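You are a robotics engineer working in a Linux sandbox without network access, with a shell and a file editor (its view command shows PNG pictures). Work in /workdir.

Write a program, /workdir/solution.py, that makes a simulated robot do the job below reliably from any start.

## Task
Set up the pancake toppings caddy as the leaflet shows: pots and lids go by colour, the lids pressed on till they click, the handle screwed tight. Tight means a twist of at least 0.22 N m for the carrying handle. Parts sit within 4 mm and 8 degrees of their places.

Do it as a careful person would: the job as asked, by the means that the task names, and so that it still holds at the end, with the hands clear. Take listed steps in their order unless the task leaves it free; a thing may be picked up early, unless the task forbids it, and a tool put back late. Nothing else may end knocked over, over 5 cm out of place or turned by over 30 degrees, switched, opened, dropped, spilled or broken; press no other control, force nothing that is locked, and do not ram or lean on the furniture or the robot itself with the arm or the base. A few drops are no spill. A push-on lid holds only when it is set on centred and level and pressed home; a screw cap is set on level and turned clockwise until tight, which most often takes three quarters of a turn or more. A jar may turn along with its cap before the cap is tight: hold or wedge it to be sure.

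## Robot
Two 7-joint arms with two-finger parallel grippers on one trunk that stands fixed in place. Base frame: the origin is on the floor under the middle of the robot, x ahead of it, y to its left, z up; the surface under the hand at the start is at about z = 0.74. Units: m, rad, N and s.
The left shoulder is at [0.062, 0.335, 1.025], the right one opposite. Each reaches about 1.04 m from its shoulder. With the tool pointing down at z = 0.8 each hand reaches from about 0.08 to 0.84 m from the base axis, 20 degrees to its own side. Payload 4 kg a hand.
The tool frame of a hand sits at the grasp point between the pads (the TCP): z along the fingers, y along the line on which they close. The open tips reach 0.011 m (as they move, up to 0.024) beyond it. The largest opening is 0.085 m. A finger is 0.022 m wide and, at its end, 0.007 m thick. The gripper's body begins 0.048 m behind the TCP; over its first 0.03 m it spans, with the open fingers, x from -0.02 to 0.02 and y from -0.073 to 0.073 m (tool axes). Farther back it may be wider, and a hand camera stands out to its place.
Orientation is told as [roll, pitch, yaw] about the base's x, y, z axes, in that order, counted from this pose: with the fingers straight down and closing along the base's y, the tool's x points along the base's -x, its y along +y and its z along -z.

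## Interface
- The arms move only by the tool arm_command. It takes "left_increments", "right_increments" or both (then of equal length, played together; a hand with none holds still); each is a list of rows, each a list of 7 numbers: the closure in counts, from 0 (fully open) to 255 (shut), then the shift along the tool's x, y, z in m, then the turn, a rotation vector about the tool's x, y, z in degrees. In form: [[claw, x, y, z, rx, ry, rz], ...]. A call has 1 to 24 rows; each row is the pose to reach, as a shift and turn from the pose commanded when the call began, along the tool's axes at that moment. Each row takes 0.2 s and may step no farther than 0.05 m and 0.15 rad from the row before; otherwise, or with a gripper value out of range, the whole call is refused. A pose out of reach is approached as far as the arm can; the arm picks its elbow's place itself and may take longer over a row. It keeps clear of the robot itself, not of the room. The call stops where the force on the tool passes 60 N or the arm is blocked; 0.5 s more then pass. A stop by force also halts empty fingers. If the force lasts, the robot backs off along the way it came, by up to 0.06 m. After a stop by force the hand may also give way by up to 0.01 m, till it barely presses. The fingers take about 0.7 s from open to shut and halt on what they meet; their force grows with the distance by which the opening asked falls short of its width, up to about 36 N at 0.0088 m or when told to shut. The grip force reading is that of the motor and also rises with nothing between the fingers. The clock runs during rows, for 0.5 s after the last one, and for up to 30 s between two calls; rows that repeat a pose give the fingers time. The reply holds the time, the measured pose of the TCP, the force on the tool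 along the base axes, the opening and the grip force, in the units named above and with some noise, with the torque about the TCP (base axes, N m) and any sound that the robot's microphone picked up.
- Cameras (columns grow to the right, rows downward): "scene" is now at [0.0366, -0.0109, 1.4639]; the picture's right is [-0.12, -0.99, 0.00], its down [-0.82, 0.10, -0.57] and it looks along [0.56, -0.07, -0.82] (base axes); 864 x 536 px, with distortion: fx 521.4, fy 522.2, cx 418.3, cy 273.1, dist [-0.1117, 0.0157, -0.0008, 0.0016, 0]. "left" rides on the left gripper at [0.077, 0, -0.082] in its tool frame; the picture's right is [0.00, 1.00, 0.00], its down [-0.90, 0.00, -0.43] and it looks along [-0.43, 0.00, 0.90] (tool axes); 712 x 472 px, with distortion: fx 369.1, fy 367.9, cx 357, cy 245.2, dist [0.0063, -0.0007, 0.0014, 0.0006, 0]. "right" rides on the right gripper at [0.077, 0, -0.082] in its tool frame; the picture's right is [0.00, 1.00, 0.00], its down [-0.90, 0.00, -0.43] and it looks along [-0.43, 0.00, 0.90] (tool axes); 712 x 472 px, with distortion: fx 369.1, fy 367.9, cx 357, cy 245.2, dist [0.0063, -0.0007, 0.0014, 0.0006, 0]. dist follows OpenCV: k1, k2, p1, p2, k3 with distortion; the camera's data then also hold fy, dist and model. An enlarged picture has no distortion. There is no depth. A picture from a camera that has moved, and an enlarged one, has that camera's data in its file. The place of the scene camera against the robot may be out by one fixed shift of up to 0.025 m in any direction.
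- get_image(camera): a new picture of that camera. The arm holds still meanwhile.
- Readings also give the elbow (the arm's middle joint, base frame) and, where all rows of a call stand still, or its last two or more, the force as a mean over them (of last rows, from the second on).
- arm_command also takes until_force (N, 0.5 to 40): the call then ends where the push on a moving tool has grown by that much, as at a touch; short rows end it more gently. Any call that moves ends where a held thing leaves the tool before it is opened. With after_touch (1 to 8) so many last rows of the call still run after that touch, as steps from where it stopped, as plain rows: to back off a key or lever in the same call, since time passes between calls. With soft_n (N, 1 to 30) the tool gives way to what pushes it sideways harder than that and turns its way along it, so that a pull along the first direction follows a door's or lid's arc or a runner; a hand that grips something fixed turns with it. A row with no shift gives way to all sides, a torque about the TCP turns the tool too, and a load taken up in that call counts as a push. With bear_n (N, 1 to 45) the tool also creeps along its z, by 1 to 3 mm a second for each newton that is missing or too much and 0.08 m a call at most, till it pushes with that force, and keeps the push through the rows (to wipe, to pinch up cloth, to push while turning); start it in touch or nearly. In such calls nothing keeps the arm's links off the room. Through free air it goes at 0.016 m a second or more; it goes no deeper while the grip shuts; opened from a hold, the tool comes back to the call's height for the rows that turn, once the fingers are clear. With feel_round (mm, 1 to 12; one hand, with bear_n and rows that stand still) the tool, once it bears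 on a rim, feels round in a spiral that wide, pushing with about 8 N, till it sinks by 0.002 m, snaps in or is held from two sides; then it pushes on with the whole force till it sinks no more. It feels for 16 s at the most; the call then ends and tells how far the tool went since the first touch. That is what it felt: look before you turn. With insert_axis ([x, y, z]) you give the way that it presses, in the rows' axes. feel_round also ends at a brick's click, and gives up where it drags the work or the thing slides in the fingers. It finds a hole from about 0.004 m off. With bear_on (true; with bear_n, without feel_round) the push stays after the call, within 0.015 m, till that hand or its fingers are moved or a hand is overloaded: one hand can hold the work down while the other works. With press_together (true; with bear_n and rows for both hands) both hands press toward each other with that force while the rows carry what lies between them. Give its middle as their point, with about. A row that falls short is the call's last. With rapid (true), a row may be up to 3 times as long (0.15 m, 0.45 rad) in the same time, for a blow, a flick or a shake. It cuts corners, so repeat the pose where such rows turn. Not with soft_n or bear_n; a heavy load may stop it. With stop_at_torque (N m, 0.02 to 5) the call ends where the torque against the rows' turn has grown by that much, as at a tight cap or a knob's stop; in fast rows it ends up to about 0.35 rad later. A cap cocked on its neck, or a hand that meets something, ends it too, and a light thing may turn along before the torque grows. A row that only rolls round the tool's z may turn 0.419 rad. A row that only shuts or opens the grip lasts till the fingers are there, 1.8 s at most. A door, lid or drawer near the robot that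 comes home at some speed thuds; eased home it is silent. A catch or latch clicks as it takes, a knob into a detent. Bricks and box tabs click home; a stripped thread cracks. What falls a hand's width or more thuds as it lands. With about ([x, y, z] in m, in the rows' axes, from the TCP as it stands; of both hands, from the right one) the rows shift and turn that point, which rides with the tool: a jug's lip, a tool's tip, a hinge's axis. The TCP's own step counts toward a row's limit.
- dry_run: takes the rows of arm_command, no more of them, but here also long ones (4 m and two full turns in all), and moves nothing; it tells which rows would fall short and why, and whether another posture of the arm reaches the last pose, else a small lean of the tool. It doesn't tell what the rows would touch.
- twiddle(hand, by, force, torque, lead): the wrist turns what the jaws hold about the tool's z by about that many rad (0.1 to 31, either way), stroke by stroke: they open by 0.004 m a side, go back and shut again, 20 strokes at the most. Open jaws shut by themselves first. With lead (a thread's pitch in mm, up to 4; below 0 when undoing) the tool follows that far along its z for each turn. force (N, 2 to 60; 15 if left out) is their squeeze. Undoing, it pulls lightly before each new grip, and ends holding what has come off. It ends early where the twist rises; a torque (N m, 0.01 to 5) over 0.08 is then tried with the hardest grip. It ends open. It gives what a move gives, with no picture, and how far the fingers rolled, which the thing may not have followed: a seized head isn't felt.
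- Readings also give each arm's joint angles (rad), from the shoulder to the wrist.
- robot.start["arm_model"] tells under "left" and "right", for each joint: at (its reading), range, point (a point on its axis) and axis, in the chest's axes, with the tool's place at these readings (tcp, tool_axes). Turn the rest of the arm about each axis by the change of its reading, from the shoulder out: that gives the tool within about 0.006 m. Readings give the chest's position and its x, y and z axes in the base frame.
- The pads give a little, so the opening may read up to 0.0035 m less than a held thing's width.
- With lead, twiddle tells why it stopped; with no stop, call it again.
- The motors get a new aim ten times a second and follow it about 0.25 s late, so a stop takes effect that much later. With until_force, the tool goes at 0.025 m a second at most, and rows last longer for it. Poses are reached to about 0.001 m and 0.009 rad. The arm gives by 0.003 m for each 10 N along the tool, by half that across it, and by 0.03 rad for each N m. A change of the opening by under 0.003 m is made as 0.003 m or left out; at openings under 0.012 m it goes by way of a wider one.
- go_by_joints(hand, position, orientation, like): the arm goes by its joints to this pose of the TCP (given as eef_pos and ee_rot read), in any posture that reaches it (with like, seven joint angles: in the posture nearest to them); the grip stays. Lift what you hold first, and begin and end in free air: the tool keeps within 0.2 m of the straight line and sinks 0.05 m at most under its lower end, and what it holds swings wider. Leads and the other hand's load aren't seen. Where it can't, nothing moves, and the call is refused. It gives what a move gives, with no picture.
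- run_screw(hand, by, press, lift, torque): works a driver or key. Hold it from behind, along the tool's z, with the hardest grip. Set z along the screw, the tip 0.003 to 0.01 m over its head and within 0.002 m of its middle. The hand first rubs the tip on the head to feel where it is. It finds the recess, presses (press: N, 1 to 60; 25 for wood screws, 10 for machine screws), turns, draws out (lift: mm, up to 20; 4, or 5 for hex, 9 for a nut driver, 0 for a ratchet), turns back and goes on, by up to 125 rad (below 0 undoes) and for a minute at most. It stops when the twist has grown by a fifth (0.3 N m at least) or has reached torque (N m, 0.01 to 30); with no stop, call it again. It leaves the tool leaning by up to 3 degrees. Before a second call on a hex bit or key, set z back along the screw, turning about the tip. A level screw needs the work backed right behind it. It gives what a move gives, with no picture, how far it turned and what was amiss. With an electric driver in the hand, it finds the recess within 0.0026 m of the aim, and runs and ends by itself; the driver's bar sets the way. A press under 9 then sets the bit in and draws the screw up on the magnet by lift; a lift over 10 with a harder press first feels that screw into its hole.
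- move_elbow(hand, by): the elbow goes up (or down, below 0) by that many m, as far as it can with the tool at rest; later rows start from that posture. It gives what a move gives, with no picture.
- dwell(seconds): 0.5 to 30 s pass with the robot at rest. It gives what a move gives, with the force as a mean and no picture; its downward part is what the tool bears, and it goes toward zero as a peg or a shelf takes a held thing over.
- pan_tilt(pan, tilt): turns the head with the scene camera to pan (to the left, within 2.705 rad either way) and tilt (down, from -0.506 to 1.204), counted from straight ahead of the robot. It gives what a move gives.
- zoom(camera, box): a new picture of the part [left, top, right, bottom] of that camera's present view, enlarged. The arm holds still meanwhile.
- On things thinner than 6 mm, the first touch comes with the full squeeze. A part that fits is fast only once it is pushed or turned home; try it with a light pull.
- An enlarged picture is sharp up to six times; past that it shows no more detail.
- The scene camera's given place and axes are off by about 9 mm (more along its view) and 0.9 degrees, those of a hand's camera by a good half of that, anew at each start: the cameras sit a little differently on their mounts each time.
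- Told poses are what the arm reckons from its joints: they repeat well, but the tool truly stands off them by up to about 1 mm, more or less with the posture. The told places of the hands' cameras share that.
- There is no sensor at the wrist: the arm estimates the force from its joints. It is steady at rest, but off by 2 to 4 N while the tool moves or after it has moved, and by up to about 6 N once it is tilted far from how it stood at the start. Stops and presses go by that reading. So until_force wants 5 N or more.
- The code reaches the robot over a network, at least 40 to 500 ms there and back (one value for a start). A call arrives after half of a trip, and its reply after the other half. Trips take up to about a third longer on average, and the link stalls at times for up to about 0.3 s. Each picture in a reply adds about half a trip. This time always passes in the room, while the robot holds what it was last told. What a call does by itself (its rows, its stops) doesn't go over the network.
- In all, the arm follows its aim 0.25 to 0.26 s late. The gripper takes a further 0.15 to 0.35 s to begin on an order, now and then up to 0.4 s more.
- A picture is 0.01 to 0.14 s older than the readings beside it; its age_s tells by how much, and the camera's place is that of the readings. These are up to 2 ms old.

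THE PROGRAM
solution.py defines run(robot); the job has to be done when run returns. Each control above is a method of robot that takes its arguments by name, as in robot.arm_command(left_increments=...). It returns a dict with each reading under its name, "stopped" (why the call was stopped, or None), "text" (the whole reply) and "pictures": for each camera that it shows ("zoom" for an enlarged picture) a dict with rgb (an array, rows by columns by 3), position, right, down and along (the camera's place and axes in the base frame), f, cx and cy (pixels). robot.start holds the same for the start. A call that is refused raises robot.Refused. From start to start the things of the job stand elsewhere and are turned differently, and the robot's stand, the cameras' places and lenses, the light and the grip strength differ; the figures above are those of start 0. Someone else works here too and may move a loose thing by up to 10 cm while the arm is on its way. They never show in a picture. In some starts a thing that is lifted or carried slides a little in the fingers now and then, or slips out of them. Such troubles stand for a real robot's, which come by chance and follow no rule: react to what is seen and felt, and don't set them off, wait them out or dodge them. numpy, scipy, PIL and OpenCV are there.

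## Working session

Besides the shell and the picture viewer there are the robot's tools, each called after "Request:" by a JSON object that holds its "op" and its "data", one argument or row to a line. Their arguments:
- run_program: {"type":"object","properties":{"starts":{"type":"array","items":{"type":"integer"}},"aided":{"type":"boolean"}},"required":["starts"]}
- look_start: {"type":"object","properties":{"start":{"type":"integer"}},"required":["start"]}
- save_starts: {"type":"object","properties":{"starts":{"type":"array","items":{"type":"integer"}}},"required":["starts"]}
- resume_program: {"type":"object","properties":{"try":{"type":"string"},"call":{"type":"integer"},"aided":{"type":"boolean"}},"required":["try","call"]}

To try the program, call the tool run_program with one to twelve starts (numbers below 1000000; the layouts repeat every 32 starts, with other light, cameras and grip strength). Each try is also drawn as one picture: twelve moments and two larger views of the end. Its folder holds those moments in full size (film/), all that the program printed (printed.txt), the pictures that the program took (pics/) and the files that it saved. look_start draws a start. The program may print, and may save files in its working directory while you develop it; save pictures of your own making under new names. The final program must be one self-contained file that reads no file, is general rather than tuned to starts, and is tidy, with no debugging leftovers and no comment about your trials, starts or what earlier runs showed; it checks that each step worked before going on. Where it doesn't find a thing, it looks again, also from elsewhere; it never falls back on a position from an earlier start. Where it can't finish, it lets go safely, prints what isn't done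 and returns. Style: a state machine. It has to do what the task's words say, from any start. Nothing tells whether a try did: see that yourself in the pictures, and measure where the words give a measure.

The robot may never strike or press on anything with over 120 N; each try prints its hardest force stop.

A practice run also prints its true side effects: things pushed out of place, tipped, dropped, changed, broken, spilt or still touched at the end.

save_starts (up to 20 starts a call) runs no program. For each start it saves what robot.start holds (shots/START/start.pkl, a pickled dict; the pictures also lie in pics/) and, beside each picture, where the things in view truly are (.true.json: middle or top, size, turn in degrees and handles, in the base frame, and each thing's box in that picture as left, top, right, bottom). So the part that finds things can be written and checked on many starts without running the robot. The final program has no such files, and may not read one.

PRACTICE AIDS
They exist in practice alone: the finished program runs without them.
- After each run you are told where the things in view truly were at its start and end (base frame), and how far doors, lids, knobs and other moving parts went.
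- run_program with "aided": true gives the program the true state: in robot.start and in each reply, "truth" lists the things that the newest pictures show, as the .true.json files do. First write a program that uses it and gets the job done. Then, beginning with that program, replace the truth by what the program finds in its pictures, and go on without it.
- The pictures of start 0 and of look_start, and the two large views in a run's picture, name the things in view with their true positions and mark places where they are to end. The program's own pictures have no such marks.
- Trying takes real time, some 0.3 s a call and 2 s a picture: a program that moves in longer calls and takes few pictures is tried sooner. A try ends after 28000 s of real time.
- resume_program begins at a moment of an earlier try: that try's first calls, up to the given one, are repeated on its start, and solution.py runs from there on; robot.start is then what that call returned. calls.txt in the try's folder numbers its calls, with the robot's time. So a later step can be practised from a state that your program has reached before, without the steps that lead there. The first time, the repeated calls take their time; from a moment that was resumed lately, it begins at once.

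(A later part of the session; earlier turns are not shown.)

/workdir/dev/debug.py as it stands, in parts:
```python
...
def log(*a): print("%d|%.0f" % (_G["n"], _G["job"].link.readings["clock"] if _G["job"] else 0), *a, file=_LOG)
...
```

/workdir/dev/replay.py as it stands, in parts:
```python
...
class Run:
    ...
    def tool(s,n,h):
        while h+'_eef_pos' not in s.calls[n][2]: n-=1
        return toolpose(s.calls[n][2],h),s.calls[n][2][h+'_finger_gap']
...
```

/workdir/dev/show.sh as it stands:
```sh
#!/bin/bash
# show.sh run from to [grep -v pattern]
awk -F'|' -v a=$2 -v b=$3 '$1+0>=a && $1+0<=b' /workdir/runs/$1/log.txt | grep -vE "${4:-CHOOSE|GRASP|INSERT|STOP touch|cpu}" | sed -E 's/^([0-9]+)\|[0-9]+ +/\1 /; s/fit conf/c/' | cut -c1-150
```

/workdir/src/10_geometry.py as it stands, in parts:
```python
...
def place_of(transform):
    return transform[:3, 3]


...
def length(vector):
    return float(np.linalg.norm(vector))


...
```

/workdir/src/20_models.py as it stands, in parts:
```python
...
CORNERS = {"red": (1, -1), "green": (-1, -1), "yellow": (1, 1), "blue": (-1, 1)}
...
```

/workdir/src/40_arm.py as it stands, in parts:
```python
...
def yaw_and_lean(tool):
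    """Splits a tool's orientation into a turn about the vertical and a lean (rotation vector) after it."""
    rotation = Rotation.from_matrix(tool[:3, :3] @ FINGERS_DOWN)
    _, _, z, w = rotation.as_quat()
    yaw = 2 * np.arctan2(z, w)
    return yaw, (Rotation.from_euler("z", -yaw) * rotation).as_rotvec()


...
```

Request:
{"op": "run_program", "data": {
  "starts": [0,2,3,4,5,7,8,9,11,12,13,15],
  "aided": true
}}

```text
start 0: the program ran to its end; ended at 918 s after 571 calls; force stops 0; side effects: none; picture: runs/015_start0/film.png
truly, at the start (base frame, m): marble cooler middle [0.544, -0.046, 0.783], turned 0.0 degrees; ice pack middle [0.734, 0.028, 0.748], turned -2.0 degrees; ice pack middle [0.741, -0.14, 0.748], turned -2.0 degrees; sour cream pot middle [0.73, -0.348, 0.766], turned -145.0 degrees; apple sauce pot middle [0.524, -0.201, 0.766], turned -114.0 degrees; chives pot middle [0.625, -0.26, 0.766], turned -74.0 degrees; cranberry pot middle [0.631, -0.348, 0.766], turned 116.0 degrees; caddy deck middle [0.466, 0.157, 0.754], turned 178.0 degrees; topping spoon middle [0.739, 0.376, 0.809], turned -94.0 degrees; topping spoon middle [0.736, 0.326, 0.809], turned -94.0 degrees; topping spoon middle [0.733, 0.276, 0.809], turned -94.0 degrees; topping spoon middle [0.73, 0.226, 0.809], turned -94.0 degrees; blue pot lid middle [0.723, -0.444, 0.752], turned -70.0 degrees; yellow pot lid middle [0.339, -0.32, 0.752], turned 121.0 degrees; green pot lid middle [0.552, -0.468, 0.752], turned 172.0 degrees; red pot lid middle [0.505, -0.291, 0.752], turned 77.0 degrees
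truly, at the end (base frame, m): marble cooler middle [0.543, -0.046, 0.783], turned 0.0 degrees; ice pack middle [0.595, -0.044, 0.762], turned 0.0 degrees; ice pack middle [0.494, -0.045, 0.762], turned 0.0 degrees; sour cream pot middle [0.592, -0.084, 0.797], turned -174.0 degrees; apple sauce pot middle [0.493, -0.085, 0.797], turned -96.0 degrees; chives pot middle [0.592, -0.005, 0.797], turned -38.0 degrees; cranberry pot middle [0.492, -0.007, 0.797], turned 86.0 degrees; caddy deck middle [0.543, -0.046, 0.799], turned -180.0 degrees; topping spoon middle [0.731, -0.002, 0.746], turned -148.0 degrees; topping spoon middle [0.638, -0.006, 0.815], turned -179.0 degrees; topping spoon middle [0.448, -0.085, 0.815], turned -179.0 degrees; topping spoon middle [0.447, -0.007, 0.815], turned -179.0 degrees; blue pot lid middle [0.592, -0.084, 0.828], turned -45.0 degrees; yellow pot lid middle [0.493, -0.085, 0.828], turned 168.0 degrees; green pot lid middle [0.592, -0.005, 0.828], turned -142.0 degrees; red pot lid middle [0.492, -0.007, 0.828], turned 85.0 degrees
spoon: left arm: stopped in row 15 (left hand): the held thing left the tool; the commanded pose is now the measured one
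spoon: the spoon is not where it was
spoon: no grip gets it to its place
spoon: the spoon is not where it was
spoon: the spoon is not where it was
spoon: the spoon is not where it was
spoon: the spoon is not where it was
Not done: spoon

start 2: the program ran to its end; ended at 834 s after 440 calls; force stops 0; side effects: none; picture: runs/015_start2/film.png
truly, at the start (base frame, m): marble cooler middle [0.524, 0.068, 0.783], turned -172.0 degrees; ice pack middle [0.708, -0.039, 0.748], turned -176.0 degrees; ice pack middle [0.785, -0.03, 0.748], turned 0.0 degrees; sour cream pot middle [0.751, -0.231, 0.766], turned -80.0 degrees; apple sauce pot middle [0.677, -0.17, 0.766], turned -83.0 degrees; chives pot middle [0.771, -0.158, 0.766], turned -94.0 degrees; cranberry pot middle [0.675, -0.248, 0.766], turned -103.0 degrees; caddy deck middle [0.456, 0.318, 0.754], turned 78.0 degrees; topping spoon middle [0.691, 0.481, 0.809], turned -90.0 degrees; topping spoon middle [0.69, 0.431, 0.809], turned -90.0 degrees; topping spoon middle [0.69, 0.381, 0.809], turned -90.0 degrees; topping spoon middle [0.69, 0.331, 0.809], turned -90.0 degrees; blue pot lid middle [0.86, -0.333, 0.752], turned -96.0 degrees; yellow pot lid middle [0.569, -0.199, 0.752], turned -101.0 degrees; green pot lid middle [0.594, -0.353, 0.752], turned 23.0 degrees; red pot lid middle [0.399, -0.096, 0.752], turned -33.0 degrees
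truly, at the end (base frame, m): marble cooler middle [0.525, 0.068, 0.783], turned -172.0 degrees; sour cream pot middle [0.471, 0.1, 0.797], turned -104.0 degrees; apple sauce pot middle [0.569, 0.115, 0.797], turned -49.0 degrees; chives pot middle [0.482, 0.023, 0.797], turned -62.0 degrees; cranberry pot middle [0.58, 0.038, 0.797], turned -134.0 degrees; caddy deck middle [0.525, 0.069, 0.799], turned 8.0 degrees; topping spoon middle [0.691, 0.481, 0.809], turned -90.0 degrees; topping spoon middle [0.69, 0.431, 0.809], turned -90.0 degrees; topping spoon middle [0.69, 0.381, 0.809], turned -90.0 degrees; topping spoon middle [0.69, 0.331, 0.809], turned -90.0 degrees; blue pot lid middle [0.86, -0.333, 0.752], turned -96.0 degrees; yellow pot lid middle [0.606, 0.094, 0.811], turned 71.0 degrees; green pot lid middle [0.482, 0.023, 0.828], turned 63.0 degrees; red pot lid middle [0.58, 0.038, 0.828], turned -15.0 degrees; carrying handle middle [0.525, 0.068, 0.846], turned 72.0 degrees; end cap middle [0.555, 0.545, 0.748], turned -90.0 degrees
yellow lid: right arm: stopped in row 16 (right hand): the held thing left the tool; the commanded pose is now the measured one
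yellow lid: the yellow lid is not where it was
yellow lid: the yellow lid is not where it was
yellow lid: the yellow lid is not where it was
yellow lid: the yellow lid is not where it was
yellow lid: the yellow lid is not where it was
yellow lid: the yellow lid is not where it was
Not done: yellow lid, blue lid, spoon, spoon, spoon, spoon

start 3: the program ran to its end; ended at 1048 s after 547 calls; force stops 0; side effects: none; picture: runs/015_start3/film.png
truly, at the start (base frame, m): marble cooler middle [0.582, -0.031, 0.783], turned -102.0 degrees; ice pack middle [0.735, 0.087, 0.748], turned 0.0 degrees; ice pack middle [0.735, -0.08, 0.748], turned 0.0 degrees; sour cream pot middle [0.708, -0.293, 0.766], turned 16.0 degrees; apple sauce pot middle [0.54, -0.21, 0.766], turned -98.0 degrees; chives pot middle [0.701, -0.216, 0.766], turned -88.0 degrees; cranberry pot middle [0.619, -0.304, 0.766], turned -74.0 degrees; caddy deck middle [0.466, 0.266, 0.754], turned 18.0 degrees; topping spoon middle [0.745, 0.436, 0.809], turned -87.0 degrees; topping spoon middle [0.747, 0.386, 0.809], turned -87.0 degrees; topping spoon middle [0.75, 0.336, 0.809], turned -87.0 degrees; topping spoon middle [0.752, 0.286, 0.809], turned -87.0 degrees; blue pot lid middle [0.892, -0.339, 0.752], turned -65.0 degrees; yellow pot lid middle [0.528, -0.299, 0.752], turned -50.0 degrees; green pot lid middle [0.694, -0.45, 0.752], turned -75.0 degrees; red pot lid middle [0.331, -0.202, 0.752], turned -127.0 degrees
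truly, at the end (base frame, m): marble cooler middle [0.582, -0.031, 0.783], turned -102.0 degrees; ice pack middle [0.594, 0.019, 0.762], turned 78.0 degrees; ice pack middle [0.572, -0.078, 0.762], turned -102.0 degrees; sour cream pot middle [0.533, -0.071, 0.797], turned 43.0 degrees; apple sauce pot middle [0.553, 0.027, 0.797], turned -39.0 degrees; chives pot middle [0.609, -0.087, 0.797], turned -46.0 degrees; cranberry pot middle [0.63, 0.011, 0.797], turned -34.0 degrees; caddy deck middle [0.581, -0.03, 0.799], turned 78.0 degrees; topping spoon middle [0.523, -0.115, 0.815], turned 78.0 degrees; topping spoon middle [0.563, 0.071, 0.815], turned 77.0 degrees; topping spoon middle [0.639, 0.054, 0.815], turned 78.0 degrees; topping spoon middle [0.6, -0.131, 0.815], turned 78.0 degrees; blue pot lid middle [0.533, -0.071, 0.828], turned -27.0 degrees; yellow pot lid middle [0.553, 0.027, 0.828], turned 11.0 degrees; green pot lid middle [0.609, -0.087, 0.828], turned -75.0 degrees; red pot lid middle [0.63, 0.011, 0.828], turned -80.0 degrees
The caddy is set up.

start 4: the program ran to its end; ended at 610 s after 344 calls; force stops 0; side effects: none; picture: runs/015_start4/film.png
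truly, at the start (base frame, m): marble cooler middle [0.384, -0.169, 0.783], turned 49.0 degrees; ice pack middle [0.69, -0.061, 0.748], turned 86.0 degrees; ice pack middle [0.696, -0.195, 0.748], turned 67.0 degrees; sour cream pot middle [0.774, -0.392, 0.766], turned -93.0 degrees; apple sauce pot middle [0.605, -0.306, 0.766], turned 68.0 degrees; chives pot middle [0.689, -0.366, 0.766], turned -77.0 degrees; cranberry pot middle [0.61, -0.398, 0.766], turned -91.0 degrees; caddy deck middle [0.479, 0.152, 0.754], turned 38.0 degrees; topping spoon middle [0.729, 0.304, 0.809], turned -92.0 degrees; topping spoon middle [0.727, 0.254, 0.809], turned -92.0 degrees; topping spoon middle [0.726, 0.204, 0.809], turned -92.0 degrees; topping spoon middle [0.724, 0.154, 0.809], turned -92.0 degrees; blue pot lid middle [0.798, -0.53, 0.752], turned 98.0 degrees; yellow pot lid middle [0.522, -0.464, 0.752], turned 86.0 degrees; green pot lid middle [0.533, -0.568, 0.752], turned -13.0 degrees; red pot lid middle [0.413, -0.402, 0.752], turned -149.0 degrees
truly, at the end (base frame, m): marble cooler middle [0.384, -0.169, 0.783], turned 49.0 degrees; ice pack middle [0.417, -0.131, 0.762], turned 49.0 degrees; ice pack middle [0.352, -0.207, 0.762], turned -131.0 degrees; sour cream pot middle [0.774, -0.392, 0.766], turned -93.0 degrees; apple sauce pot middle [0.533, -0.192, 0.766], turned -7.0 degrees; chives pot middle [0.689, -0.366, 0.766], turned -77.0 degrees; cranberry pot middle [0.61, -0.398, 0.766], turned -91.0 degrees; caddy deck middle [0.385, -0.17, 0.799], turned 49.0 degrees; topping spoon middle [0.729, 0.304, 0.809], turned -92.0 degrees; topping spoon middle [0.727, 0.254, 0.809], turned -92.0 degrees; topping spoon middle [0.726, 0.204, 0.809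], turned -92.0 degrees; topping spoon middle [0.724, 0.154, 0.809], turned -92.0 degrees; blue pot lid middle [0.798, -0.53, 0.752], turned 98.0 degrees; yellow pot lid middle [0.522, -0.464, 0.752], turned 86.0 degrees; green pot lid middle [0.533, -0.568, 0.752], turned -13.0 degrees; red pot lid middle [0.413, -0.402, 0.752], turned -149.0 degrees
ice pack: it is no longer between the fingers
yellow pot: right arm: stopped in row 7 (right hand): the held thing left the tool; the commanded pose is now the measured one
yellow pot: it is no longer between the fingers
yellow pot: it is no longer between the fingers
yellow pot: it is no longer between the fingers
yellow pot: it is no longer between the fingers
yellow pot: it is no longer between the fingers
yellow pot: it is no longer between the fingers
Not done: red pot, green pot, yellow pot, blue pot, red lid, green lid, yellow lid, blue lid, spoon, spoon, spoon, spoon

start 5: the program ran to its end; ended at 864 s after 510 calls; force stops 0; side effects: none; picture: runs/015_start5/film.png
truly, at the start (base frame, m): marble cooler middle [0.53, -0.109, 0.783], turned 4.0 degrees; ice pack middle [0.735, 0.03, 0.748], turned 0.0 degrees; ice pack middle [0.719, -0.152, 0.748], turned 177.0 degrees; sour cream pot middle [0.801, -0.377, 0.766], turned 112.0 degrees; apple sauce pot middle [0.613, -0.259, 0.766], turned -85.0 degrees; chives pot middle [0.694, -0.307, 0.766], turned -78.0 degrees; cranberry pot middle [0.615, -0.367, 0.766], turned -88.0 degrees; caddy deck middle [0.408, 0.212, 0.754], turned -139.0 degrees; topping spoon middle [0.696, 0.372, 0.809], turned -83.0 degrees; topping spoon middle [0.703, 0.323, 0.809], turned -83.0 degrees; topping spoon middle [0.709, 0.273, 0.809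], turned -83.0 degrees; topping spoon middle [0.715, 0.224, 0.809], turned -83.0 degrees; blue pot lid middle [0.759, -0.528, 0.752], turned 174.0 degrees; yellow pot lid middle [0.534, -0.342, 0.752], turned -100.0 degrees; green pot lid middle [0.62, -0.463, 0.752], turned 119.0 degrees; red pot lid middle [0.526, -0.256, 0.752], turned -91.0 degrees
truly, at the end (base frame, m): marble cooler middle [0.529, -0.109, 0.783], turned 3.0 degrees; ice pack middle [0.579, -0.107, 0.762], turned 4.0 degrees; ice pack middle [0.481, -0.112, 0.762], turned -176.0 degrees; sour cream pot middle [0.58, -0.145, 0.797], turned 79.0 degrees; apple sauce pot middle [0.48, -0.152, 0.797], turned -76.0 degrees; chives pot middle [0.576, -0.067, 0.797], turned -38.0 degrees; cranberry pot middle [0.476, -0.073, 0.797], turned -118.0 degrees; caddy deck middle [0.528, -0.109, 0.799], turned -177.0 degrees; topping spoon middle [0.431, -0.076, 0.815], turned -177.0 degrees; topping spoon middle [0.436, -0.154, 0.815], turned -176.0 degrees; topping spoon middle [0.621, -0.065, 0.815], turned -177.0 degrees; topping spoon middle [0.625, -0.143, 0.815], turned -176.0 degrees; blue pot lid middle [0.58, -0.145, 0.828], turned 179.0 degrees; yellow pot lid middle [0.48, -0.152, 0.828], turned -83.0 degrees; green pot lid middle [0.576, -0.067, 0.828], turned 176.0 degrees; red pot lid middle [0.476, -0.073, 0.828], turned -118.0 degrees
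The caddy is set up.

start 7: the program ran to its end; ended at 815 s after 474 calls; force stops 0; side effects: none; picture: runs/015_start7/film.png
truly, at the start (base frame, m): marble cooler middle [0.451, -0.018, 0.783], turned 26.0 degrees; ice pack middle [0.729, 0.069, 0.748], turned 3.0 degrees; ice pack middle [0.652, 0.063, 0.748], turned -178.0 degrees; sour cream pot middle [0.764, -0.306, 0.766], turned -98.0 degrees; apple sauce pot middle [0.588, -0.21, 0.766], turned 82.0 degrees; chives pot middle [0.675, -0.168, 0.766], turned -96.0 degrees; cranberry pot middle [0.601, -0.316, 0.766], turned -108.0 degrees; caddy deck middle [0.456, 0.259, 0.754], turned -78.0 degrees; topping spoon middle [0.699, 0.443, 0.809], turned -90.0 degrees; topping spoon middle [0.699, 0.393, 0.809], turned -90.0 degrees; topping spoon middle [0.699, 0.343, 0.809], turned -90.0 degrees; topping spoon middle [0.698, 0.293, 0.809], turned -90.0 degrees; blue pot lid middle [0.699, -0.428, 0.752], turned -169.0 degrees; yellow pot lid middle [0.472, -0.368, 0.752], turned -57.0 degrees; green pot lid middle [0.606, -0.445, 0.752], turned -81.0 degrees; red pot lid middle [0.448, -0.205, 0.752], turned -179.0 degrees
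truly, at the end (base frame, m): marble cooler middle [0.451, -0.018, 0.783], turned 26.0 degrees; ice pack middle [0.495, 0.005, 0.762], turned 26.0 degrees; ice pack middle [0.406, -0.04, 0.762], turned -154.0 degrees; sour cream pot middle [0.511, -0.032, 0.797], turned -108.0 degrees; apple sauce pot middle [0.422, -0.075, 0.797], turned 111.0 degrees; chives pot middle [0.478, 0.04, 0.797], turned -78.0 degrees; cranberry pot middle [0.389, -0.005, 0.797], turned -121.0 degrees; caddy deck middle [0.45, -0.018, 0.799], turned -154.0 degrees; topping spoon middle [0.381, -0.095, 0.815], turned -154.0 degrees; topping spoon middle [0.347, -0.025, 0.815], turned -153.0 degrees; topping spoon middle [0.552, -0.011, 0.815], turned -154.0 degrees; topping spoon middle [0.517, 0.059, 0.815], turned -154.0 degrees; blue pot lid middle [0.511, -0.032, 0.828], turned -134.0 degrees; yellow pot lid middle [0.422, -0.075, 0.828], turned -9.0 degrees; green pot lid middle [0.478, 0.04, 0.828], turned -17.0 degrees; red pot lid middle [0.389, -0.005, 0.828], turned 176.0 degrees
The caddy is set up.

start 8: the program ran to its end; ended at 924 s after 535 calls; force stops 0; side effects: none; picture: runs/015_start8/film.png
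truly, at the start (base frame, m): marble cooler middle [0.554, 0.0, 0.783], turned -176.0 degrees; ice pack middle [0.749, 0.07, 0.748], turned 5.0 degrees; ice pack middle [0.721, -0.082, 0.748], turned 2.0 degrees; sour cream pot middle [0.753, -0.286, 0.766], turned 10.0 degrees; apple sauce pot middle [0.597, -0.19, 0.766], turned -121.0 degrees; chives pot middle [0.701, -0.198, 0.766], turned -83.0 degrees; cranberry pot middle [0.677, -0.284, 0.766], turned -101.0 degrees; caddy deck middle [0.444, 0.3, 0.754], turned 132.0 degrees; topping spoon middle [0.66, 0.398, 0.809], turned -83.0 degrees; topping spoon middle [0.666, 0.348, 0.809], turned -83.0 degrees; topping spoon middle [0.672, 0.299, 0.809], turned -83.0 degrees; topping spoon middle [0.677, 0.249, 0.809], turned -83.0 degrees; blue pot lid middle [0.729, -0.392, 0.752], turned -57.0 degrees; yellow pot lid middle [0.382, -0.317, 0.752], turned -127.0 degrees; green pot lid middle [0.513, -0.332, 0.752], turned -107.0 degrees; red pot lid middle [0.372, -0.135, 0.752], turned 168.0 degrees
truly, at the end (base frame, m): marble cooler middle [0.555, 0.0, 0.783], turned -176.0 degrees; sour cream pot middle [0.606, -0.036, 0.797], turned -23.0 degrees; apple sauce pot middle [0.508, -0.043, 0.797], turned -101.0 degrees; chives pot middle [0.602, 0.042, 0.797], turned -64.0 degrees; cranberry pot middle [0.502, 0.036, 0.797], turned -135.0 degrees; caddy deck middle [0.554, 0.0, 0.799], turned -176.0 degrees; topping spoon middle [0.457, 0.032, 0.815], turned -176.0 degrees; topping spoon middle [0.462, -0.046, 0.815], turned -176.0 degrees; topping spoon middle [0.646, 0.045, 0.815], turned -176.0 degrees; topping spoon middle [0.652, -0.033, 0.815], turned -176.0 degrees; blue pot lid middle [0.606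, -0.036, 0.828], turned -37.0 degrees; yellow pot lid middle [0.508, -0.043, 0.828], turned -91.0 degrees; green pot lid middle [0.602, 0.042, 0.828], turned -74.0 degrees; red pot lid middle [0.502, 0.036, 0.828], turned -174.0 degrees; carrying handle middle [0.555, 0.0, 0.846], turned 145.0 degrees; end cap middle [0.505, 0.495, 0.748], turned -90.0 degrees
red lid: it is no longer between the fingers
The caddy is set up.

start 9: the program ran to its end; ended at 1066 s after 594 calls; force stops 0; side effects: none; picture: runs/015_start9/film.png
truly, at the start (base frame, m): marble cooler middle [0.587, 0.028, 0.783], turned -96.0 degrees; ice pack middle [0.74, 0.183, 0.748], turned 0.0 degrees; ice pack middle [0.741, -0.014, 0.748], turned -2.0 degrees; sour cream pot middle [0.848, -0.233, 0.766], turned -37.0 degrees; apple sauce pot middle [0.626, -0.171, 0.766], turned -101.0 degrees; chives pot middle [0.703, -0.154, 0.766], turned -80.0 degrees; cranberry pot middle [0.683, -0.292, 0.766], turned 33.0 degrees; caddy deck middle [0.472, 0.365, 0.754], turned 26.0 degrees; topping spoon middle [0.667, 0.398, 0.809], turned -93.0 degrees; topping spoon middle [0.664, 0.348, 0.809], turned -93.0 degrees; topping spoon middle [0.661, 0.298, 0.809], turned -93.0 degrees; topping spoon middle [0.658, 0.248, 0.809], turned -93.0 degrees; blue pot lid middle [0.769, -0.395, 0.752], turned 90.0 degrees; yellow pot lid middle [0.43, -0.215, 0.752], turned -95.0 degrees; green pot lid middle [0.492, -0.344, 0.752], turned 36.0 degrees; red pot lid middle [0.535, -0.15, 0.752], turned -110.0 degrees
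truly, at the end (base frame, m): marble cooler middle [0.587, 0.028, 0.783], turned -96.0 degrees; ice pack middle [0.583, -0.021, 0.762], turned -96.0 degrees; sour cream pot middle [0.632, 0.073, 0.797], turned 46.0 degrees; apple sauce pot middle [0.621, -0.025, 0.797], turned -36.0 degrees; chives pot middle [0.554, 0.082, 0.797], turned -15.0 degrees; cranberry pot middle [0.542, -0.017, 0.797], turned 73.0 degrees; caddy deck middle [0.587, 0.028, 0.799], turned -96.0 degrees; topping spoon middle [0.616, -0.071, 0.815], turned -96.0 degrees; topping spoon middle [0.636, 0.119, 0.815], turned -96.0 degrees; topping spoon middle [0.559, 0.127, 0.815], turned -95.0 degrees; topping spoon middle [0.538, -0.062, 0.815], turned -96.0 degrees; blue pot lid middle [0.632, 0.073, 0.828], turned 129.0 degrees; yellow pot lid middle [0.621, -0.025, 0.828], turned -118.0 degrees; green pot lid middle [0.554, 0.082, 0.828], turned 108.0 degrees; red pot lid middle [0.542, -0.017, 0.828], turned -82.0 degrees; carrying handle middle [0.587, 0.028, 0.846], turned -165.0 degrees
handle: it is no longer between the fingers
The caddy is set up.

start 11: the program ran to its end; ended at 538 s after 286 calls; force stops 0; side effects: none; picture: runs/015_start11/film.png
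truly, at the start (base frame, m): marble cooler middle [0.501, -0.019, 0.783], turned -162.0 degrees; ice pack middle [0.715, 0.072, 0.748], turned -12.0 degrees; ice pack middle [0.735, -0.08, 0.748], turned 0.0 degrees; sour cream pot middle [0.777, -0.301, 0.766], turned -118.0 degrees; apple sauce pot middle [0.592, -0.203, 0.766], turned 134.0 degrees; chives pot middle [0.721, -0.199, 0.766], turned -99.0 degrees; cranberry pot middle [0.599, -0.297, 0.766], turned -36.0 degrees; caddy deck middle [0.415, 0.259, 0.754], turned 97.0 degrees; topping spoon middle [0.666, 0.419, 0.809], turned -77.0 degrees; topping spoon middle [0.677, 0.37, 0.809], turned -77.0 degrees; topping spoon middle [0.689, 0.321, 0.809], turned -77.0 degrees; topping spoon middle [0.7, 0.273, 0.809], turned -77.0 degrees; blue pot lid middle [0.771, -0.402, 0.752], turned 135.0 degrees; yellow pot lid middle [0.395, -0.28, 0.752], turned -143.0 degrees; green pot lid middle [0.456, -0.455, 0.752], turned -110.0 degrees; red pot lid middle [0.491, -0.212, 0.752], turned 114.0 degrees
truly, at the end (base frame, m): marble cooler middle [0.501, -0.019, 0.783], turned -162.0 degrees; ice pack middle [0.453, -0.035, 0.762], turned 18.0 degrees; ice pack middle [0.548, -0.004, 0.762], turned 19.0 degrees; sour cream pot middle [0.777, -0.301, 0.766], turned -118.0 degrees; apple sauce pot middle [0.592, -0.203, 0.766], turned 134.0 degrees; chives pot middle [0.721, -0.199, 0.766], turned -99.0 degrees; cranberry pot middle [0.599, -0.297, 0.766], turned -36.0 degrees; caddy deck middle [0.5, -0.019, 0.799], turned 19.0 degrees; topping spoon middle [0.666, 0.419, 0.809], turned -77.0 degrees; topping spoon middle [0.677, 0.37, 0.809], turned -77.0 degrees; topping spoon middle [0.689, 0.321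, 0.809], turned -77.0 degrees; topping spoon middle [0.7, 0.273, 0.809], turned -77.0 degrees; blue pot lid middle [0.771, -0.402, 0.752], turned 135.0 degrees; yellow pot lid middle [0.395, -0.28, 0.752], turned -143.0 degrees; green pot lid middle [0.456, -0.455, 0.752], turned -110.0 degrees; red pot lid middle [0.491, -0.212, 0.752], turned 114.0 degrees
deck: it is no longer between the fingers
handle: no clear way for the left hand
handle: no clear way for the left hand
handle: no clear way for the left hand
handle: no clear way for the left hand
handle: no clear way for the left hand
handle: no clear way for the left hand
handle: no clear way for the left hand
Not done: handle, red pot, green pot, yellow pot, blue pot, red lid, green lid, yellow lid, blue lid, spoon, spoon, spoon, spoon

start 12: the program ran to its end; ended at 950 s after 491 calls; force stops 0; side effects: none; picture: runs/015_start12/film.png
truly, at the start (base frame, m): marble cooler middle [0.467, 0.053, 0.783], turned 30.0 degrees; ice pack middle [0.72, 0.143, 0.748], turned 15.0 degrees; ice pack middle [0.704, -0.034, 0.748], turned -25.0 degrees; sour cream pot middle [0.789, -0.267, 0.766], turned 106.0 degrees; apple sauce pot middle [0.627, -0.194, 0.766], turned 128.0 degrees; chives pot middle [0.714, -0.154, 0.766], turned -98.0 degrees; cranberry pot middle [0.653, -0.336, 0.766], turned 49.0 degrees; caddy deck middle [0.478, 0.316, 0.754], turned 7.0 degrees; topping spoon middle [0.661, 0.495, 0.809], turned -85.0 degrees; topping spoon middle [0.666, 0.445, 0.809], turned -85.0 degrees; topping spoon middle [0.67, 0.395, 0.809], turned -85.0 degrees; topping spoon middle [0.675, 0.345, 0.809], turned -85.0 degrees; blue pot lid middle [0.658, -0.43, 0.752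], turned -167.0 degrees; yellow pot lid middle [0.387, -0.148, 0.752], turned -127.0 degrees; green pot lid middle [0.522, -0.311, 0.752], turned 120.0 degrees; red pot lid middle [0.523, -0.154, 0.752], turned -79.0 degrees
truly, at the end (base frame, m): marble cooler middle [0.468, 0.053, 0.783], turned 30.0 degrees; sour cream pot middle [0.406, 0.062, 0.797], turned 106.0 degrees; apple sauce pot middle [0.492, 0.111, 0.797], turned 162.0 degrees; chives pot middle [0.445, -0.006, 0.797], turned -75.0 degrees; cranberry pot middle [0.531, 0.046, 0.797], turned 45.0 degrees; caddy deck middle [0.468, 0.053, 0.799], turned 30.0 degrees; topping spoon middle [0.531, 0.134, 0.815], turned 30.0 degrees; topping spoon middle [0.57, 0.067, 0.815], turned 30.0 degrees; topping spoon middle [0.366, 0.04, 0.815], turned 30.0 degrees; topping spoon middle [0.405, -0.028, 0.815], turned 33.0 degrees; blue pot lid middle [0.405, 0.062, 0.828], turned -108.0 degrees; yellow pot lid middle [0.492, 0.111, 0.828], turned -109.0 degrees; green pot lid middle [0.445, -0.006, 0.828], turned 160.0 degrees; red pot lid middle [0.531, 0.046, 0.828], turned -53.0 degrees; carrying handle middle [0.468, 0.053, 0.846], turned -117.0 degrees; end cap middle [0.505, 0.545, 0.748], turned -90.0 degrees
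green pot: it is no longer between the fingers
The caddy is set up.

start 13: the program ran to its end; ended at 843 s after 477 calls; force stops 0; side effects: none; picture: runs/015_start13/film.png
truly, at the start (base frame, m): marble cooler middle [0.511, 0.027, 0.783], turned 142.0 degrees; ice pack middle [0.725, 0.123, 0.748], turned 175.0 degrees; ice pack middle [0.703, -0.031, 0.748], turned -3.0 degrees; sour cream pot middle [0.692, -0.241, 0.766], turned -82.0 degrees; apple sauce pot middle [0.561, -0.165, 0.766], turned -83.0 degrees; chives pot middle [0.721, -0.154, 0.766], turned -89.0 degrees; cranberry pot middle [0.606, -0.246, 0.766], turned -58.0 degrees; caddy deck middle [0.451, 0.336, 0.754], turned -94.0 degrees; topping spoon middle [0.728, 0.455, 0.809], turned -88.0 degrees; topping spoon middle [0.729, 0.405, 0.809], turned -88.0 degrees; topping spoon middle [0.731, 0.355, 0.809], turned -88.0 degrees; topping spoon middle [0.732, 0.305, 0.809], turned -88.0 degrees; blue pot lid middle [0.833, -0.263, 0.752], turned 56.0 degrees; yellow pot lid middle [0.52, -0.245, 0.752], turned -90.0 degrees; green pot lid middle [0.627, -0.362, 0.752], turned -11.0 degrees; red pot lid middle [0.396, -0.2, 0.752], turned 10.0 degrees
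truly, at the end (base frame, m): marble cooler middle [0.511, 0.027, 0.783], turned 142.0 degrees; ice pack middle [0.551, -0.004, 0.762], turned -38.0 degrees; ice pack middle [0.473, 0.058, 0.762], turned -39.0 degrees; sour cream pot middle [0.525, -0.034, 0.797], turned 1.0 degrees; apple sauce pot middle [0.446, 0.028, 0.797], turned -115.0 degrees; chives pot middle [0.574, 0.027, 0.797], turned -99.0 degrees; cranberry pot middle [0.495, 0.089, 0.797], turned 25.0 degrees; caddy deck middle [0.511, 0.027, 0.799], turned 142.0 degrees; topping spoon middle [0.561, -0.062, 0.815], turned 142.0 degrees; topping spoon middle [0.412, 0.056, 0.815], turned 142.0 degrees; topping spoon middle [0.609, -0.001, 0.815], turned 141.0 degrees; topping spoon middle [0.46, 0.117, 0.815], turned 141.0 degrees; blue pot lid middle [0.525, -0.034, 0.828], turned 88.0 degrees; yellow pot lid middle [0.446, 0.028, 0.828], turned -59.0 degrees; green pot lid middle [0.574, 0.027, 0.828], turned 30.0 degrees; red pot lid middle [0.495, 0.089, 0.828], turned 43.0 degrees
The caddy is set up.

start 15: the program ran to its end; ended at 880 s after 492 calls; force stops 0; side effects: none; picture: runs/015_start15/film.png
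truly, at the start (base frame, m): marble cooler middle [0.571, -0.047, 0.783], turned 90.0 degrees; ice pack middle [0.549, 0.181, 0.748], turned 82.0 degrees; ice pack middle [0.725, 0.04, 0.748], turned 9.0 degrees; sour cream pot middle [0.785, -0.305, 0.766], turned -80.0 degrees; apple sauce pot middle [0.607, -0.215, 0.766], turned -82.0 degrees; chives pot middle [0.717, -0.199, 0.766], turned -58.0 degrees; cranberry pot middle [0.663, -0.321, 0.766], turned -148.0 degrees; caddy deck middle [0.493, 0.338, 0.754], turned 10.0 degrees; topping spoon middle [0.702, 0.442, 0.809], turned -91.0 degrees; topping spoon middle [0.702, 0.392, 0.809], turned -91.0 degrees; topping spoon middle [0.701, 0.342, 0.809], turned -91.0 degrees; topping spoon middle [0.701, 0.292, 0.809], turned -91.0 degrees; blue pot lid middle [0.761, -0.438, 0.752], turned 165.0 degrees; yellow pot lid middle [0.465, -0.339, 0.752], turned -160.0 degrees; green pot lid middle [0.581, -0.42, 0.752], turned -93.0 degrees; red pot lid middle [0.5, -0.245, 0.752], turned -101.0 degrees
truly, at the end (base frame, m): marble cooler middle [0.571, -0.046, 0.783], turned 90.0 degrees; ice pack middle [0.571, 0.004, 0.762], turned 90.0 degrees; ice pack middle [0.572, -0.097, 0.762], turned 90.0 degrees; sour cream pot middle [0.61, 0.004, 0.797], turned -38.0 degrees; apple sauce pot middle [0.609, -0.096, 0.797], turned -36.0 degrees; chives pot middle [0.532, 0.004, 0.797], turned 33.0 degrees; cranberry pot middle [0.531, -0.095, 0.797], turned -102.0 degrees; caddy deck middle [0.571, -0.046, 0.799], turned -91.0 degrees; topping spoon middle [0.609, -0.141, 0.815], turned -91.0 degrees; topping spoon middle [0.531, -0.14, 0.815], turned -90.0 degrees; topping spoon middle [0.61, 0.048, 0.815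], turned -90.0 degrees; topping spoon middle [0.532, 0.049, 0.815], turned -98.0 degrees; blue pot lid middle [0.61, 0.004, 0.828], turned -160.0 degrees; yellow pot lid middle [0.609, -0.096, 0.828], turned -159.0 degrees; green pot lid middle [0.532, 0.004, 0.828], turned -89.0 degrees; red pot lid middle [0.531, -0.095, 0.828], turned -80.0 degrees
spoon: the fingers shut to 2 mm
The caddy is set up.
```

```bash
cd /workdir && cat > dev/drop.py <<'E'
exec(open('/workdir/dev/replay.py').read())
TN={"deck": "caddy deck", "ice pack": "ice pack", "spoon": "topping spoon", "red pot": "cranberry pot","green pot": "chives pot", "yellow pot": "apple sauce pot", "blue pot": "sour cream pot",'handle':'carrying handle', **{c + " lid": c + " pot lid" for c in CORNERS}}
for name in sys.argv[1:]:
    R=Run(name)
    for m in re.finditer(r'(\d+)\|\d+ +arm_command STOP stopped in row (\d+) \((\w+) hand\): the held thing left',R.log):
        n,h=int(m[1]),m[3]; part=re.findall(r'GRASP (.*) \n',R.log[:m.start()])[-1]
        print(name,part,n,'row',m[2],'of',len(R.calls[n][1][h+'_increments']),R.calls[n][2]['text'].partition('heard:')[2][:50].strip())
        for k in range(n-2,n+6):
            r=R.calls[k][2]; t,g=R.tool(k,h)
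            ts=sorted([x for x in r.get('truth',[]) if x['name']==TN[part]],key=lambda x:length(np.array(x['centre'])-place_of(R.tool(n,h)[0])))[:1]
            print('  ',k,R.calls[k][0],r.get('clock'),place_of(t),g,[(x['centre'],x['yaw'],x.get('tilt')) for x in ts])
E
python3 dev/drop.py 015_start0 015_start2 015_start4; grep -hE "SLID" runs/015_start*/log.txt | wc -l; for s in 0 2 3 4 5 7 8 9 11 12 13 15; do echo "start $s: $(grep -E 'SLID|CARRY' runs/015_start$s/log.txt | grep -B1 SLID | grep -v '^--' | sed -E 's/\|[0-9]+ +/ /; s/ held.*//' | tr '\n' ' ')"; done
```

```text
015_start0 spoon 527 row 15 of 22 thud
stopped in row 15 (left hand): the held thin
   525 get_image None [0.7381 0.3702 0.8351] 0.0108 [([0.638, -0.006, 0.815], -180.0, 0)]
   526 arm_command 836.2 [0.7383 0.3709 0.903 ] 0.0108 [([0.638, -0.006, 0.815], -180.0, 0)]
   527 arm_command 839.8 [0.6609 0.0426 0.9786] 0.0011 [([0.638, -0.006, 0.815], -179.0, 0)]
   528 arm_command 844.8 [0.3405 0.5203 1.0798] 0.0011 [([0.638, -0.006, 0.815], -179.0, 0)]
   529 get_image None [0.3405 0.5203 1.0798] 0.0011 [([0.638, -0.006, 0.815], -179.0, 0)]
   530 zoom None [0.3405 0.5203 1.0798] 0.0011 [([0.638, -0.006, 0.815], -179.0, 0)]
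   531 zoom None [0.3405 0.5203 1.0798] 0.0011 [([0.638, -0.006, 0.815], -179.0, 0)]
   532 get_image None [0.3405 0.5203 1.0798] 0.0011 [([0.638, -0.006, 0.815], -179.0, 0)]
015_start2 yellow lid 357 row 16 of 19 thud
stopped in row 16 (right hand): the held thi
   355 get_image None [ 0.569  -0.1984  0.7769] 0.0196 [([0.568, -0.199, 0.752], -102.0, 0)]
   356 arm_command 686.7 [ 0.5687 -0.1986  0.8014] 0.0196 [([0.568, -0.199, 0.777], -102.0, 0)]
   357 arm_command 690.6 [0.5697 0.0995 0.9505] 0.0096 [([0.608, 0.098, 0.815], 73.0, 138)]
   358 arm_command 696.3 [ 0.3389 -0.5201  1.0805] 0.0096 [([0.606, 0.094, 0.811], 70.0, 146)]
   359 arm_command 697.2 [ 0.3407 -0.5192  1.0798] 0.0096 [([0.606, 0.094, 0.811], 70.0, 146)]
   360 get_image None [ 0.3407 -0.5192  1.0798] 0.0096 [([0.606, 0.094, 0.811], 70.0, 146)]
   361 zoom None [ 0.3407 -0.5192  1.0798] 0.0096 [([0.606, 0.094, 0.811], 70.0, 146)]
   362 zoom None [ 0.3407 -0.5192  1.0798] 0.0096 [([0.606, 0.094, 0.811], 70.0, 146)]
015_start4 yellow pot 216 row 7 of 18 thud
stopped in row 7 (right hand): the held thin
   214 get_image None [ 0.604  -0.3057  0.7938] 0.0517 [([0.605, -0.306, 0.766], 68.0, 0)]
   215 arm_command 459.5 [ 0.6042 -0.3061  0.8195] 0.0517 [([0.605, -0.306, 0.792], 68.0, 0)]
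   216 arm_command 461.5 [ 0.5708 -0.2753  0.9442] 0.0409 [([0.529, -0.195, 0.768], 6.0, 177)]
   217 arm_command 465.2 [ 0.3401 -0.5201  1.0805] 0.0441 [([0.533, -0.192, 0.766], -7.0, 180)]
   218 get_image None [ 0.3401 -0.5201  1.0805] 0.0441 [([0.533, -0.192, 0.766], -7.0, 180)]
   219 zoom None [ 0.3401 -0.5201  1.0805] 0.0441 [([0.533, -0.192, 0.766], -7.0, 180)]
   220 zoom None [ 0.3401 -0.5201  1.0805] 0.0441 [([0.533, -0.192, 0.766], -7.0, 180)]
   221 zoom None [ 0.3401 -0.5201  1.0805] 0.0441 [([0.533, -0.192, 0.766], -7.0, 180)]
9
start 0: 116 CARRY deck 118 SLID (-0.2 0.0 0.4)6.2d 205 CARRY handle 207 SLID (-0.8 0.0 3.4)0.6d 287 CARRY red pot 289 SLID (3.7 0.0 4.5)3.3d 
start 2: 253 CARRY yellow pot 255 SLID (0.0 0.0 1.1)0.0d 
start 3: 
start 4: 109 CARRY ice pack 112 SLID (-0.9 0.0 2.0)3.4d 166 CARRY handle 169 SLID (-6.5 0.0 -1.2)4.1d 
start 5: 
start 7: 
start 8: 109 CARRY deck 111 SLID (-0.5 0.1 0.1)6.6d 
start 9: 
start 11: 143 CARRY deck 145 SLID (0.1 0.0 0.1)6.0d 
start 12: 
start 13: 113 CARRY deck 115 SLID (-0.1 0.1 0.4)5.9d 
start 15: 
```

```bash
cd /workdir && dev/show.sh 015_start11 160 215 'CHOOSE|GRASP|INSERT|STOP touch|cpu|pot|lid|leaflet|rack' | head -32; echo; n=$(grep "fingers shut" runs/015_start15/log.txt | cut -d'|' -f1); dev/show.sh 015_start15 $((n-12)) $((n+30)) | head -30; cat > dev/mover.py <<'E'
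exec(open('/workdir/dev/replay.py').read())
for name in sys.argv[1:]:
    R=Run(name); last={}
    st=[(int(m[1]),m[2],m[3].strip()) for m in re.finditer(r'(\d+)\|\d+ ([A-Z_]{4,}) ([a-z ]*?)(?: left| right| held| at |\n| \n)',R.log)]
    for n in range(1,len(R.calls)):
        r=R.calls[n][2]
        if not r or 'truth' not in r: continue
        cur={}
        for t in r['truth']: cur.setdefault(t['name'],[]).append((np.array(t['centre']),t['yaw']))
        s=[x for x in st if x[0]<n][-1]
        for k,v in cur.items():
            if k in last and len(last[k])==len(v) and s[1] not in('CARRY','INSERT'):
                for c,y in v:
                    c0,y0=min(last[k],key=lambda e:length(e[0]-c))
                    if length((c-c0)[:2])>0.005 and abs(c[2]-c0[2])<0.003: print(name,n,s[1:],k,c0,c-c0,y-y0)
        last=cur
E
python3 dev/mover.py $(ls runs | grep -E '^01[45]_')
```

```text
164 cand handle 0.04 0.72/216@(854.5 282.3) 0.72/215@(854.4 282.3) 0.27/184@(832.6 203.9)
164 TROUBLE no clear way for the left hand
164 RECOVER handle 
166 SURVEY handle 
169 c deck 0.89/193 (0.5 0.4 0.0)0.0d T(1.1 0.8 -0.5)-0.4d
173 cand handle None 1.00/35@(857.2 282.4) 0.65/17@(981.4 218.5) 0.29/38@(827.6 235.3)
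174 cand handle 0.04 0.69/89@(854.9 281.2) 0.33/94@(773.4 214.3)
179 APPROACH handle left cost 9.2 w36 yaw 44 lean 27 final False from (832.1 259.2 755.5) to (510.0 -360.0 740.0)
184 cand handle 0.04 0.73/217@(854.5 282.3) 0.72/215@(854.6 282.3) 0.25/187@(834.0 204.0)
184 TROUBLE no clear way for the left hand
184 RECOVER handle 
186 SURVEY handle 
189 c deck 0.93/193 (0.1 -0.0 0.0)0.0d T(1.2 0.8 -0.5)-0.4d
193 cand handle None 1.00/35@(857.2 282.4) 0.71/14@(982.7 217.8) 0.29/38@(827.6 235.3)
194 cand handle 0.04 0.70/89@(854.9 281.2) 0.29/94@(773.3 214.3) 0.17/92@(835.0 263.9)
199 APPROACH handle left cost 9.2 w36 yaw 44 lean 27 final False from (832.1 259.2 755.4) to (510.0 -360.0 740.0)
204 cand handle 0.04 0.71/220@(854.4 282.3) 0.70/219@(854.4 282.3) 0.27/188@(834.4 204.1)
204 TROUBLE no clear way for the left hand
204 RECOVER handle 
206 SURVEY handle 
209 c deck 0.91/193 (-0.2 0.2 0.0)0.1d T(1.0 1.0 -0.5)-0.5d
213 cand handle None 1.00/35@(857.1 282.6) 0.33/12@(986.7 213.2) 0.29/38@(827.3 235.4)
214 cand handle 0.04 0.71/89@(855.4 281.3) 0.39/94@(763.8 250.3)

386 APPROACH spoon left cost 0.8 w11 yaw 89 lean 0 final True from (701.5 318.2 809.5) to (531.9 49.4 754.0)
389 c spoon rack 0.67/363 (-0.7 -6.8 0.0)0.1d 
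396 c spoon rack 0.66/240 (-0.8 0.0 0.0)0.0d 
396 c spoon rack 0.63/602 (0.6 -0.1 0.0)0.2d 
397 TROUBLE the fingers shut to 2 mm
397 RECOVER spoon 
399 SURVEY spoon 
401 c leaflet 0.89/183 (0.0 -0.1 0.0)0.1d 
401 c spoon rack 0.99/115 (0.6 -17.2 0.0)0.2d 
401 c deck 0.86/137 (-0.2 -0.1 0.0)0.3d T(-0.7 0.1 -0.5)0.4d
402 APPROACH spoon left cost 0.8 w11 yaw 89 lean 0 final True from (701.3 294.1 809.5) to (532.2 49.5 754.0)
404 c spoon rack 0.92/327 (-1.2 -2.8 0.0)0.1d 
410 c spoon rack 0.84/227 (-0.1 0.6 0.0)0.0d 
410 c spoon rack 0.88/556 (0.0 -0.7 0.0)0.0d 
413 CARRY spoon held (-0.2 0.0 0.0)0.0d gap 10.8
415 hold T(-0.8 -0.6 0.1)6.5d
415 c deck 0.93/152 (-1.3 0.1 -0.0)0.2d T(-2.1 0.2 -0.5)0.2d
423 lean sank 0.0 h 0.1
423 RELEASE spoon at (0.3 -0.4 0.1)0.4d F[ 2.6 -0.2  0.5]
426 APPROACH spoon left cost 0.8 w11 yaw 89 lean 0 final True from (700.5 341.3 809.5) to (609.2 48.6 754.0)
014_start6 379 ('GRASP', 'blue lid') blue pot lid [ 0.77  -0.462  0.752] [0.065 0.037 0.   ] 1.0
015_start0 248 ('APPROACH', 'green pot') chives pot [ 0.625 -0.26   0.766] [ 0.024 -0.001  0.   ] 1.0
015_start0 249 ('APPROACH', 'green pot') chives pot [ 0.649 -0.261  0.766] [ 0.016 -0.001  0.   ] 0.0
015_start0 250 ('APPROACH', 'green pot') chives pot [ 0.665 -0.262  0.766] [ 0.032 -0.002  0.   ] 0.0
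015_start11 108 ('GRASP', 'deck') caddy deck [0.415 0.259 0.754] [-0.024 -0.02   0.   ] -1.0
015_start11 109 ('GRASP', 'deck') caddy deck [0.391 0.239 0.754] [-0.041 -0.033  0.   ] 0.0
015_start12 231 ('GRASP', 'green pot') chives pot [ 0.714 -0.154  0.766] [-0.014 -0.021  0.   ] 1.0
015_start12 232 ('GRASP', 'green pot') chives pot [ 0.7   -0.175  0.766] [-0.017 -0.024  0.   ] 0.0
015_start4 77 ('GRASP', 'ice pack') ice pack [ 0.696 -0.195  0.748] [-0.004  0.091  0.   ] 0.0
015_start4 217 ('SURVEY', 'yellow pot') apple sauce pot [ 0.529 -0.195  0.768] [ 0.004  0.003 -0.002] -13.0
015_start8 312 ('GRASP', 'red lid') red pot lid [ 0.371 -0.139  0.752] [-0.028 -0.089  0.   ] -5.0
```

```bash
cd /workdir && grep -E "spoon rack" runs/015_start15/log.txt | head -5 | cut -c1-160; cat > /tmp/q.py <<'E'
exec(open('/workdir/dev/replay.py').read())
R=Run('015_start15')
for n in (388,396,397,398,409,410,411,412,413,414,415,420,423,424,425):
    r=R.calls[n][2]; t,g=R.tool(n,'left')
    x=min([x for x in r['truth'] if x['name']=='topping spoon'],key=lambda x:length(np.array(x['centre'])-place_of(t)))
    print(n,R.calls[n][0],place_of(t),round(np.degrees(yaw_and_lean(t)[0]),1),g,x['centre'],x['yaw'],x['tilt'])
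print(x)
# deck grips that spun
for name in sorted(os.listdir('/workdir/runs')):
    if not name.startswith('015'): continue
    R=Run(name); m=re.findall(r'(\d+)\|\d+ CARRY deck',R.log); n=int(m[0]); h=re.findall(r'APPROACH deck (\w+)',R.log)[-1]
    o=[]
    for k in (n-3,n-2,n-1,n,n+1,n+2):
        t,g=R.tool(k,h); x=[x for x in R.calls[k][2]['truth'] if x['name']=='caddy deck'][0]
        o.append(round((np.degrees(yaw_and_lean(t)[0])-x['yaw'])%360,1))
    print(name,o,g)
E
python3 /tmp/q.py
```

```text
4|10   cand spoon rack None 0.88/127@(700.4 393.4) 0.87/127@(700.4 393.8) 0.81/125@(700.3 381.8)
29|78   fit conf spoon rack 0.77/111 (1.9 -0.2 -0.0)0.3d 
389|717   fit conf spoon rack 0.67/363 (-0.7 -6.8 0.0)0.1d 
396|725   fit conf spoon rack 0.66/240 (-0.8 0.0 0.0)0.0d 
396|725   fit conf spoon rack 0.63/602 (0.6 -0.1 0.0)0.2d 
388 arm_command [0.7023 0.3178 0.9033] 89.7 0.0292 [0.701, 0.342, 0.809] -91.0 0
396 get_image [0.7006 0.3112 0.8339] 89.7 0.0292 [0.701, 0.292, 0.809] -91.0 0
397 arm_command [0.7013 0.3116 0.8337] 89.2 0.0024 [0.701, 0.292, 0.809] -97.0 0
398 arm_command [0.7013 0.3116 0.8337] 89.2 0.0284 [0.701, 0.292, 0.809] -97.0 0
409 arm_command [0.7003 0.2915 0.8338] 89.5 0.0284 [0.701, 0.292, 0.809] -97.0 0
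410 get_image [0.7003 0.2915 0.8338] 89.5 0.0284 [0.701, 0.292, 0.809] -97.0 0
411 arm_command [0.7003 0.2911 0.8335] 89.5 0.0108 [0.701, 0.292, 0.809] -97.0 0
412 get_image [0.7003 0.2911 0.8335] 89.5 0.0108 [0.701, 0.292, 0.809] -97.0 0
413 arm_command [0.6998 0.2917 0.9011] 89.5 0.0108 [0.7, 0.293, 0.876] -97.0 0
414 arm_command [0.5322 0.0487 0.9086] 89.5 0.0108 [0.533, 0.049, 0.884] -97.0 1
415 get_image [0.5322 0.0487 0.9086] 89.5 0.0108 [0.533, 0.049, 0.884] -97.0 1
420 arm_command [0.531  0.0496 0.9076] 89.1 0.0108 [0.532, 0.051, 0.883] -97.0 0
423 arm_command [0.5311 0.0489 0.8396] 89.1 0.0108 [0.532, 0.05, 0.815] -97.0 1
424 arm_command [0.5312 0.0489 0.8395] 89.1 0.0204 [0.532, 0.049, 0.815] -98.0 0
425 arm_command [0.5304 0.0495 0.9099] 89.1 0.0204 [0.532, 0.049, 0.815] -98.0 0
{'name': 'topping spoon', 'centre': [0.532, 0.049, 0.815], 'size': [0.024, 0.011, 0.122], 'yaw': -98.0, 'tilt': 0, 'foot_top_z': [0.754, 0.876]}
015_start0 [np.float64(329.9), np.float64(329.8), np.float64(329.8), np.float64(323.9), np.float64(323.9), np.float64(323.9)] 0.0281
015_start11 [np.float64(150.0), np.float64(150.0), np.float64(150.0), np.float64(144.0), np.float64(143.2), np.float64(143.2)] 0.0281
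015_start12 [np.float64(119.8), np.float64(119.8), np.float64(119.8), np.float64(119.8), np.float64(119.5), np.float64(119.5)] 0.0292
015_start13 [np.float64(329.5), np.float64(329.5), np.float64(329.5), np.float64(329.5), np.float64(323.6), np.float64(323.6)] 0.0281
015_start15 [np.float64(179.5), np.float64(179.5), np.float64(179.5), np.float64(179.5), np.float64(179.9), np.float64(179.9)] 0.028
015_start2 [np.float64(120.0), np.float64(120.1), np.float64(120.1), np.float64(120.0), np.float64(120.4), np.float64(120.4)] 0.0292
015_start3 [np.float64(89.9), np.float64(89.9), np.float64(89.9), np.float64(89.9), np.float64(90.1), np.float64(90.1)] 0.0293
015_start4 [np.float64(89.6), np.float64(89.6), np.float64(89.6), np.float64(89.6), np.float64(90.1), np.float64(90.1)] 0.0293
015_start5 [np.float64(29.7), np.float64(30.7), np.float64(30.7), np.float64(30.7), np.float64(30.7), np.float64(30.7)] 0.0288
015_start7 [np.float64(270.7), np.float64(269.7), np.float64(269.7), np.float64(270.7), np.float64(270.4), np.float64(270.4)] 0.0291
015_start8 [np.float64(330.0), np.float64(330.0), np.float64(330.0), np.float64(330.1), np.float64(323.7), np.float64(323.7)] 0.0279
015_start9 [np.float64(239.9), np.float64(240.0), np.float64(240.0), np.float64(240.0), np.float64(240.1), np.float64(240.1)] 0.0292
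```

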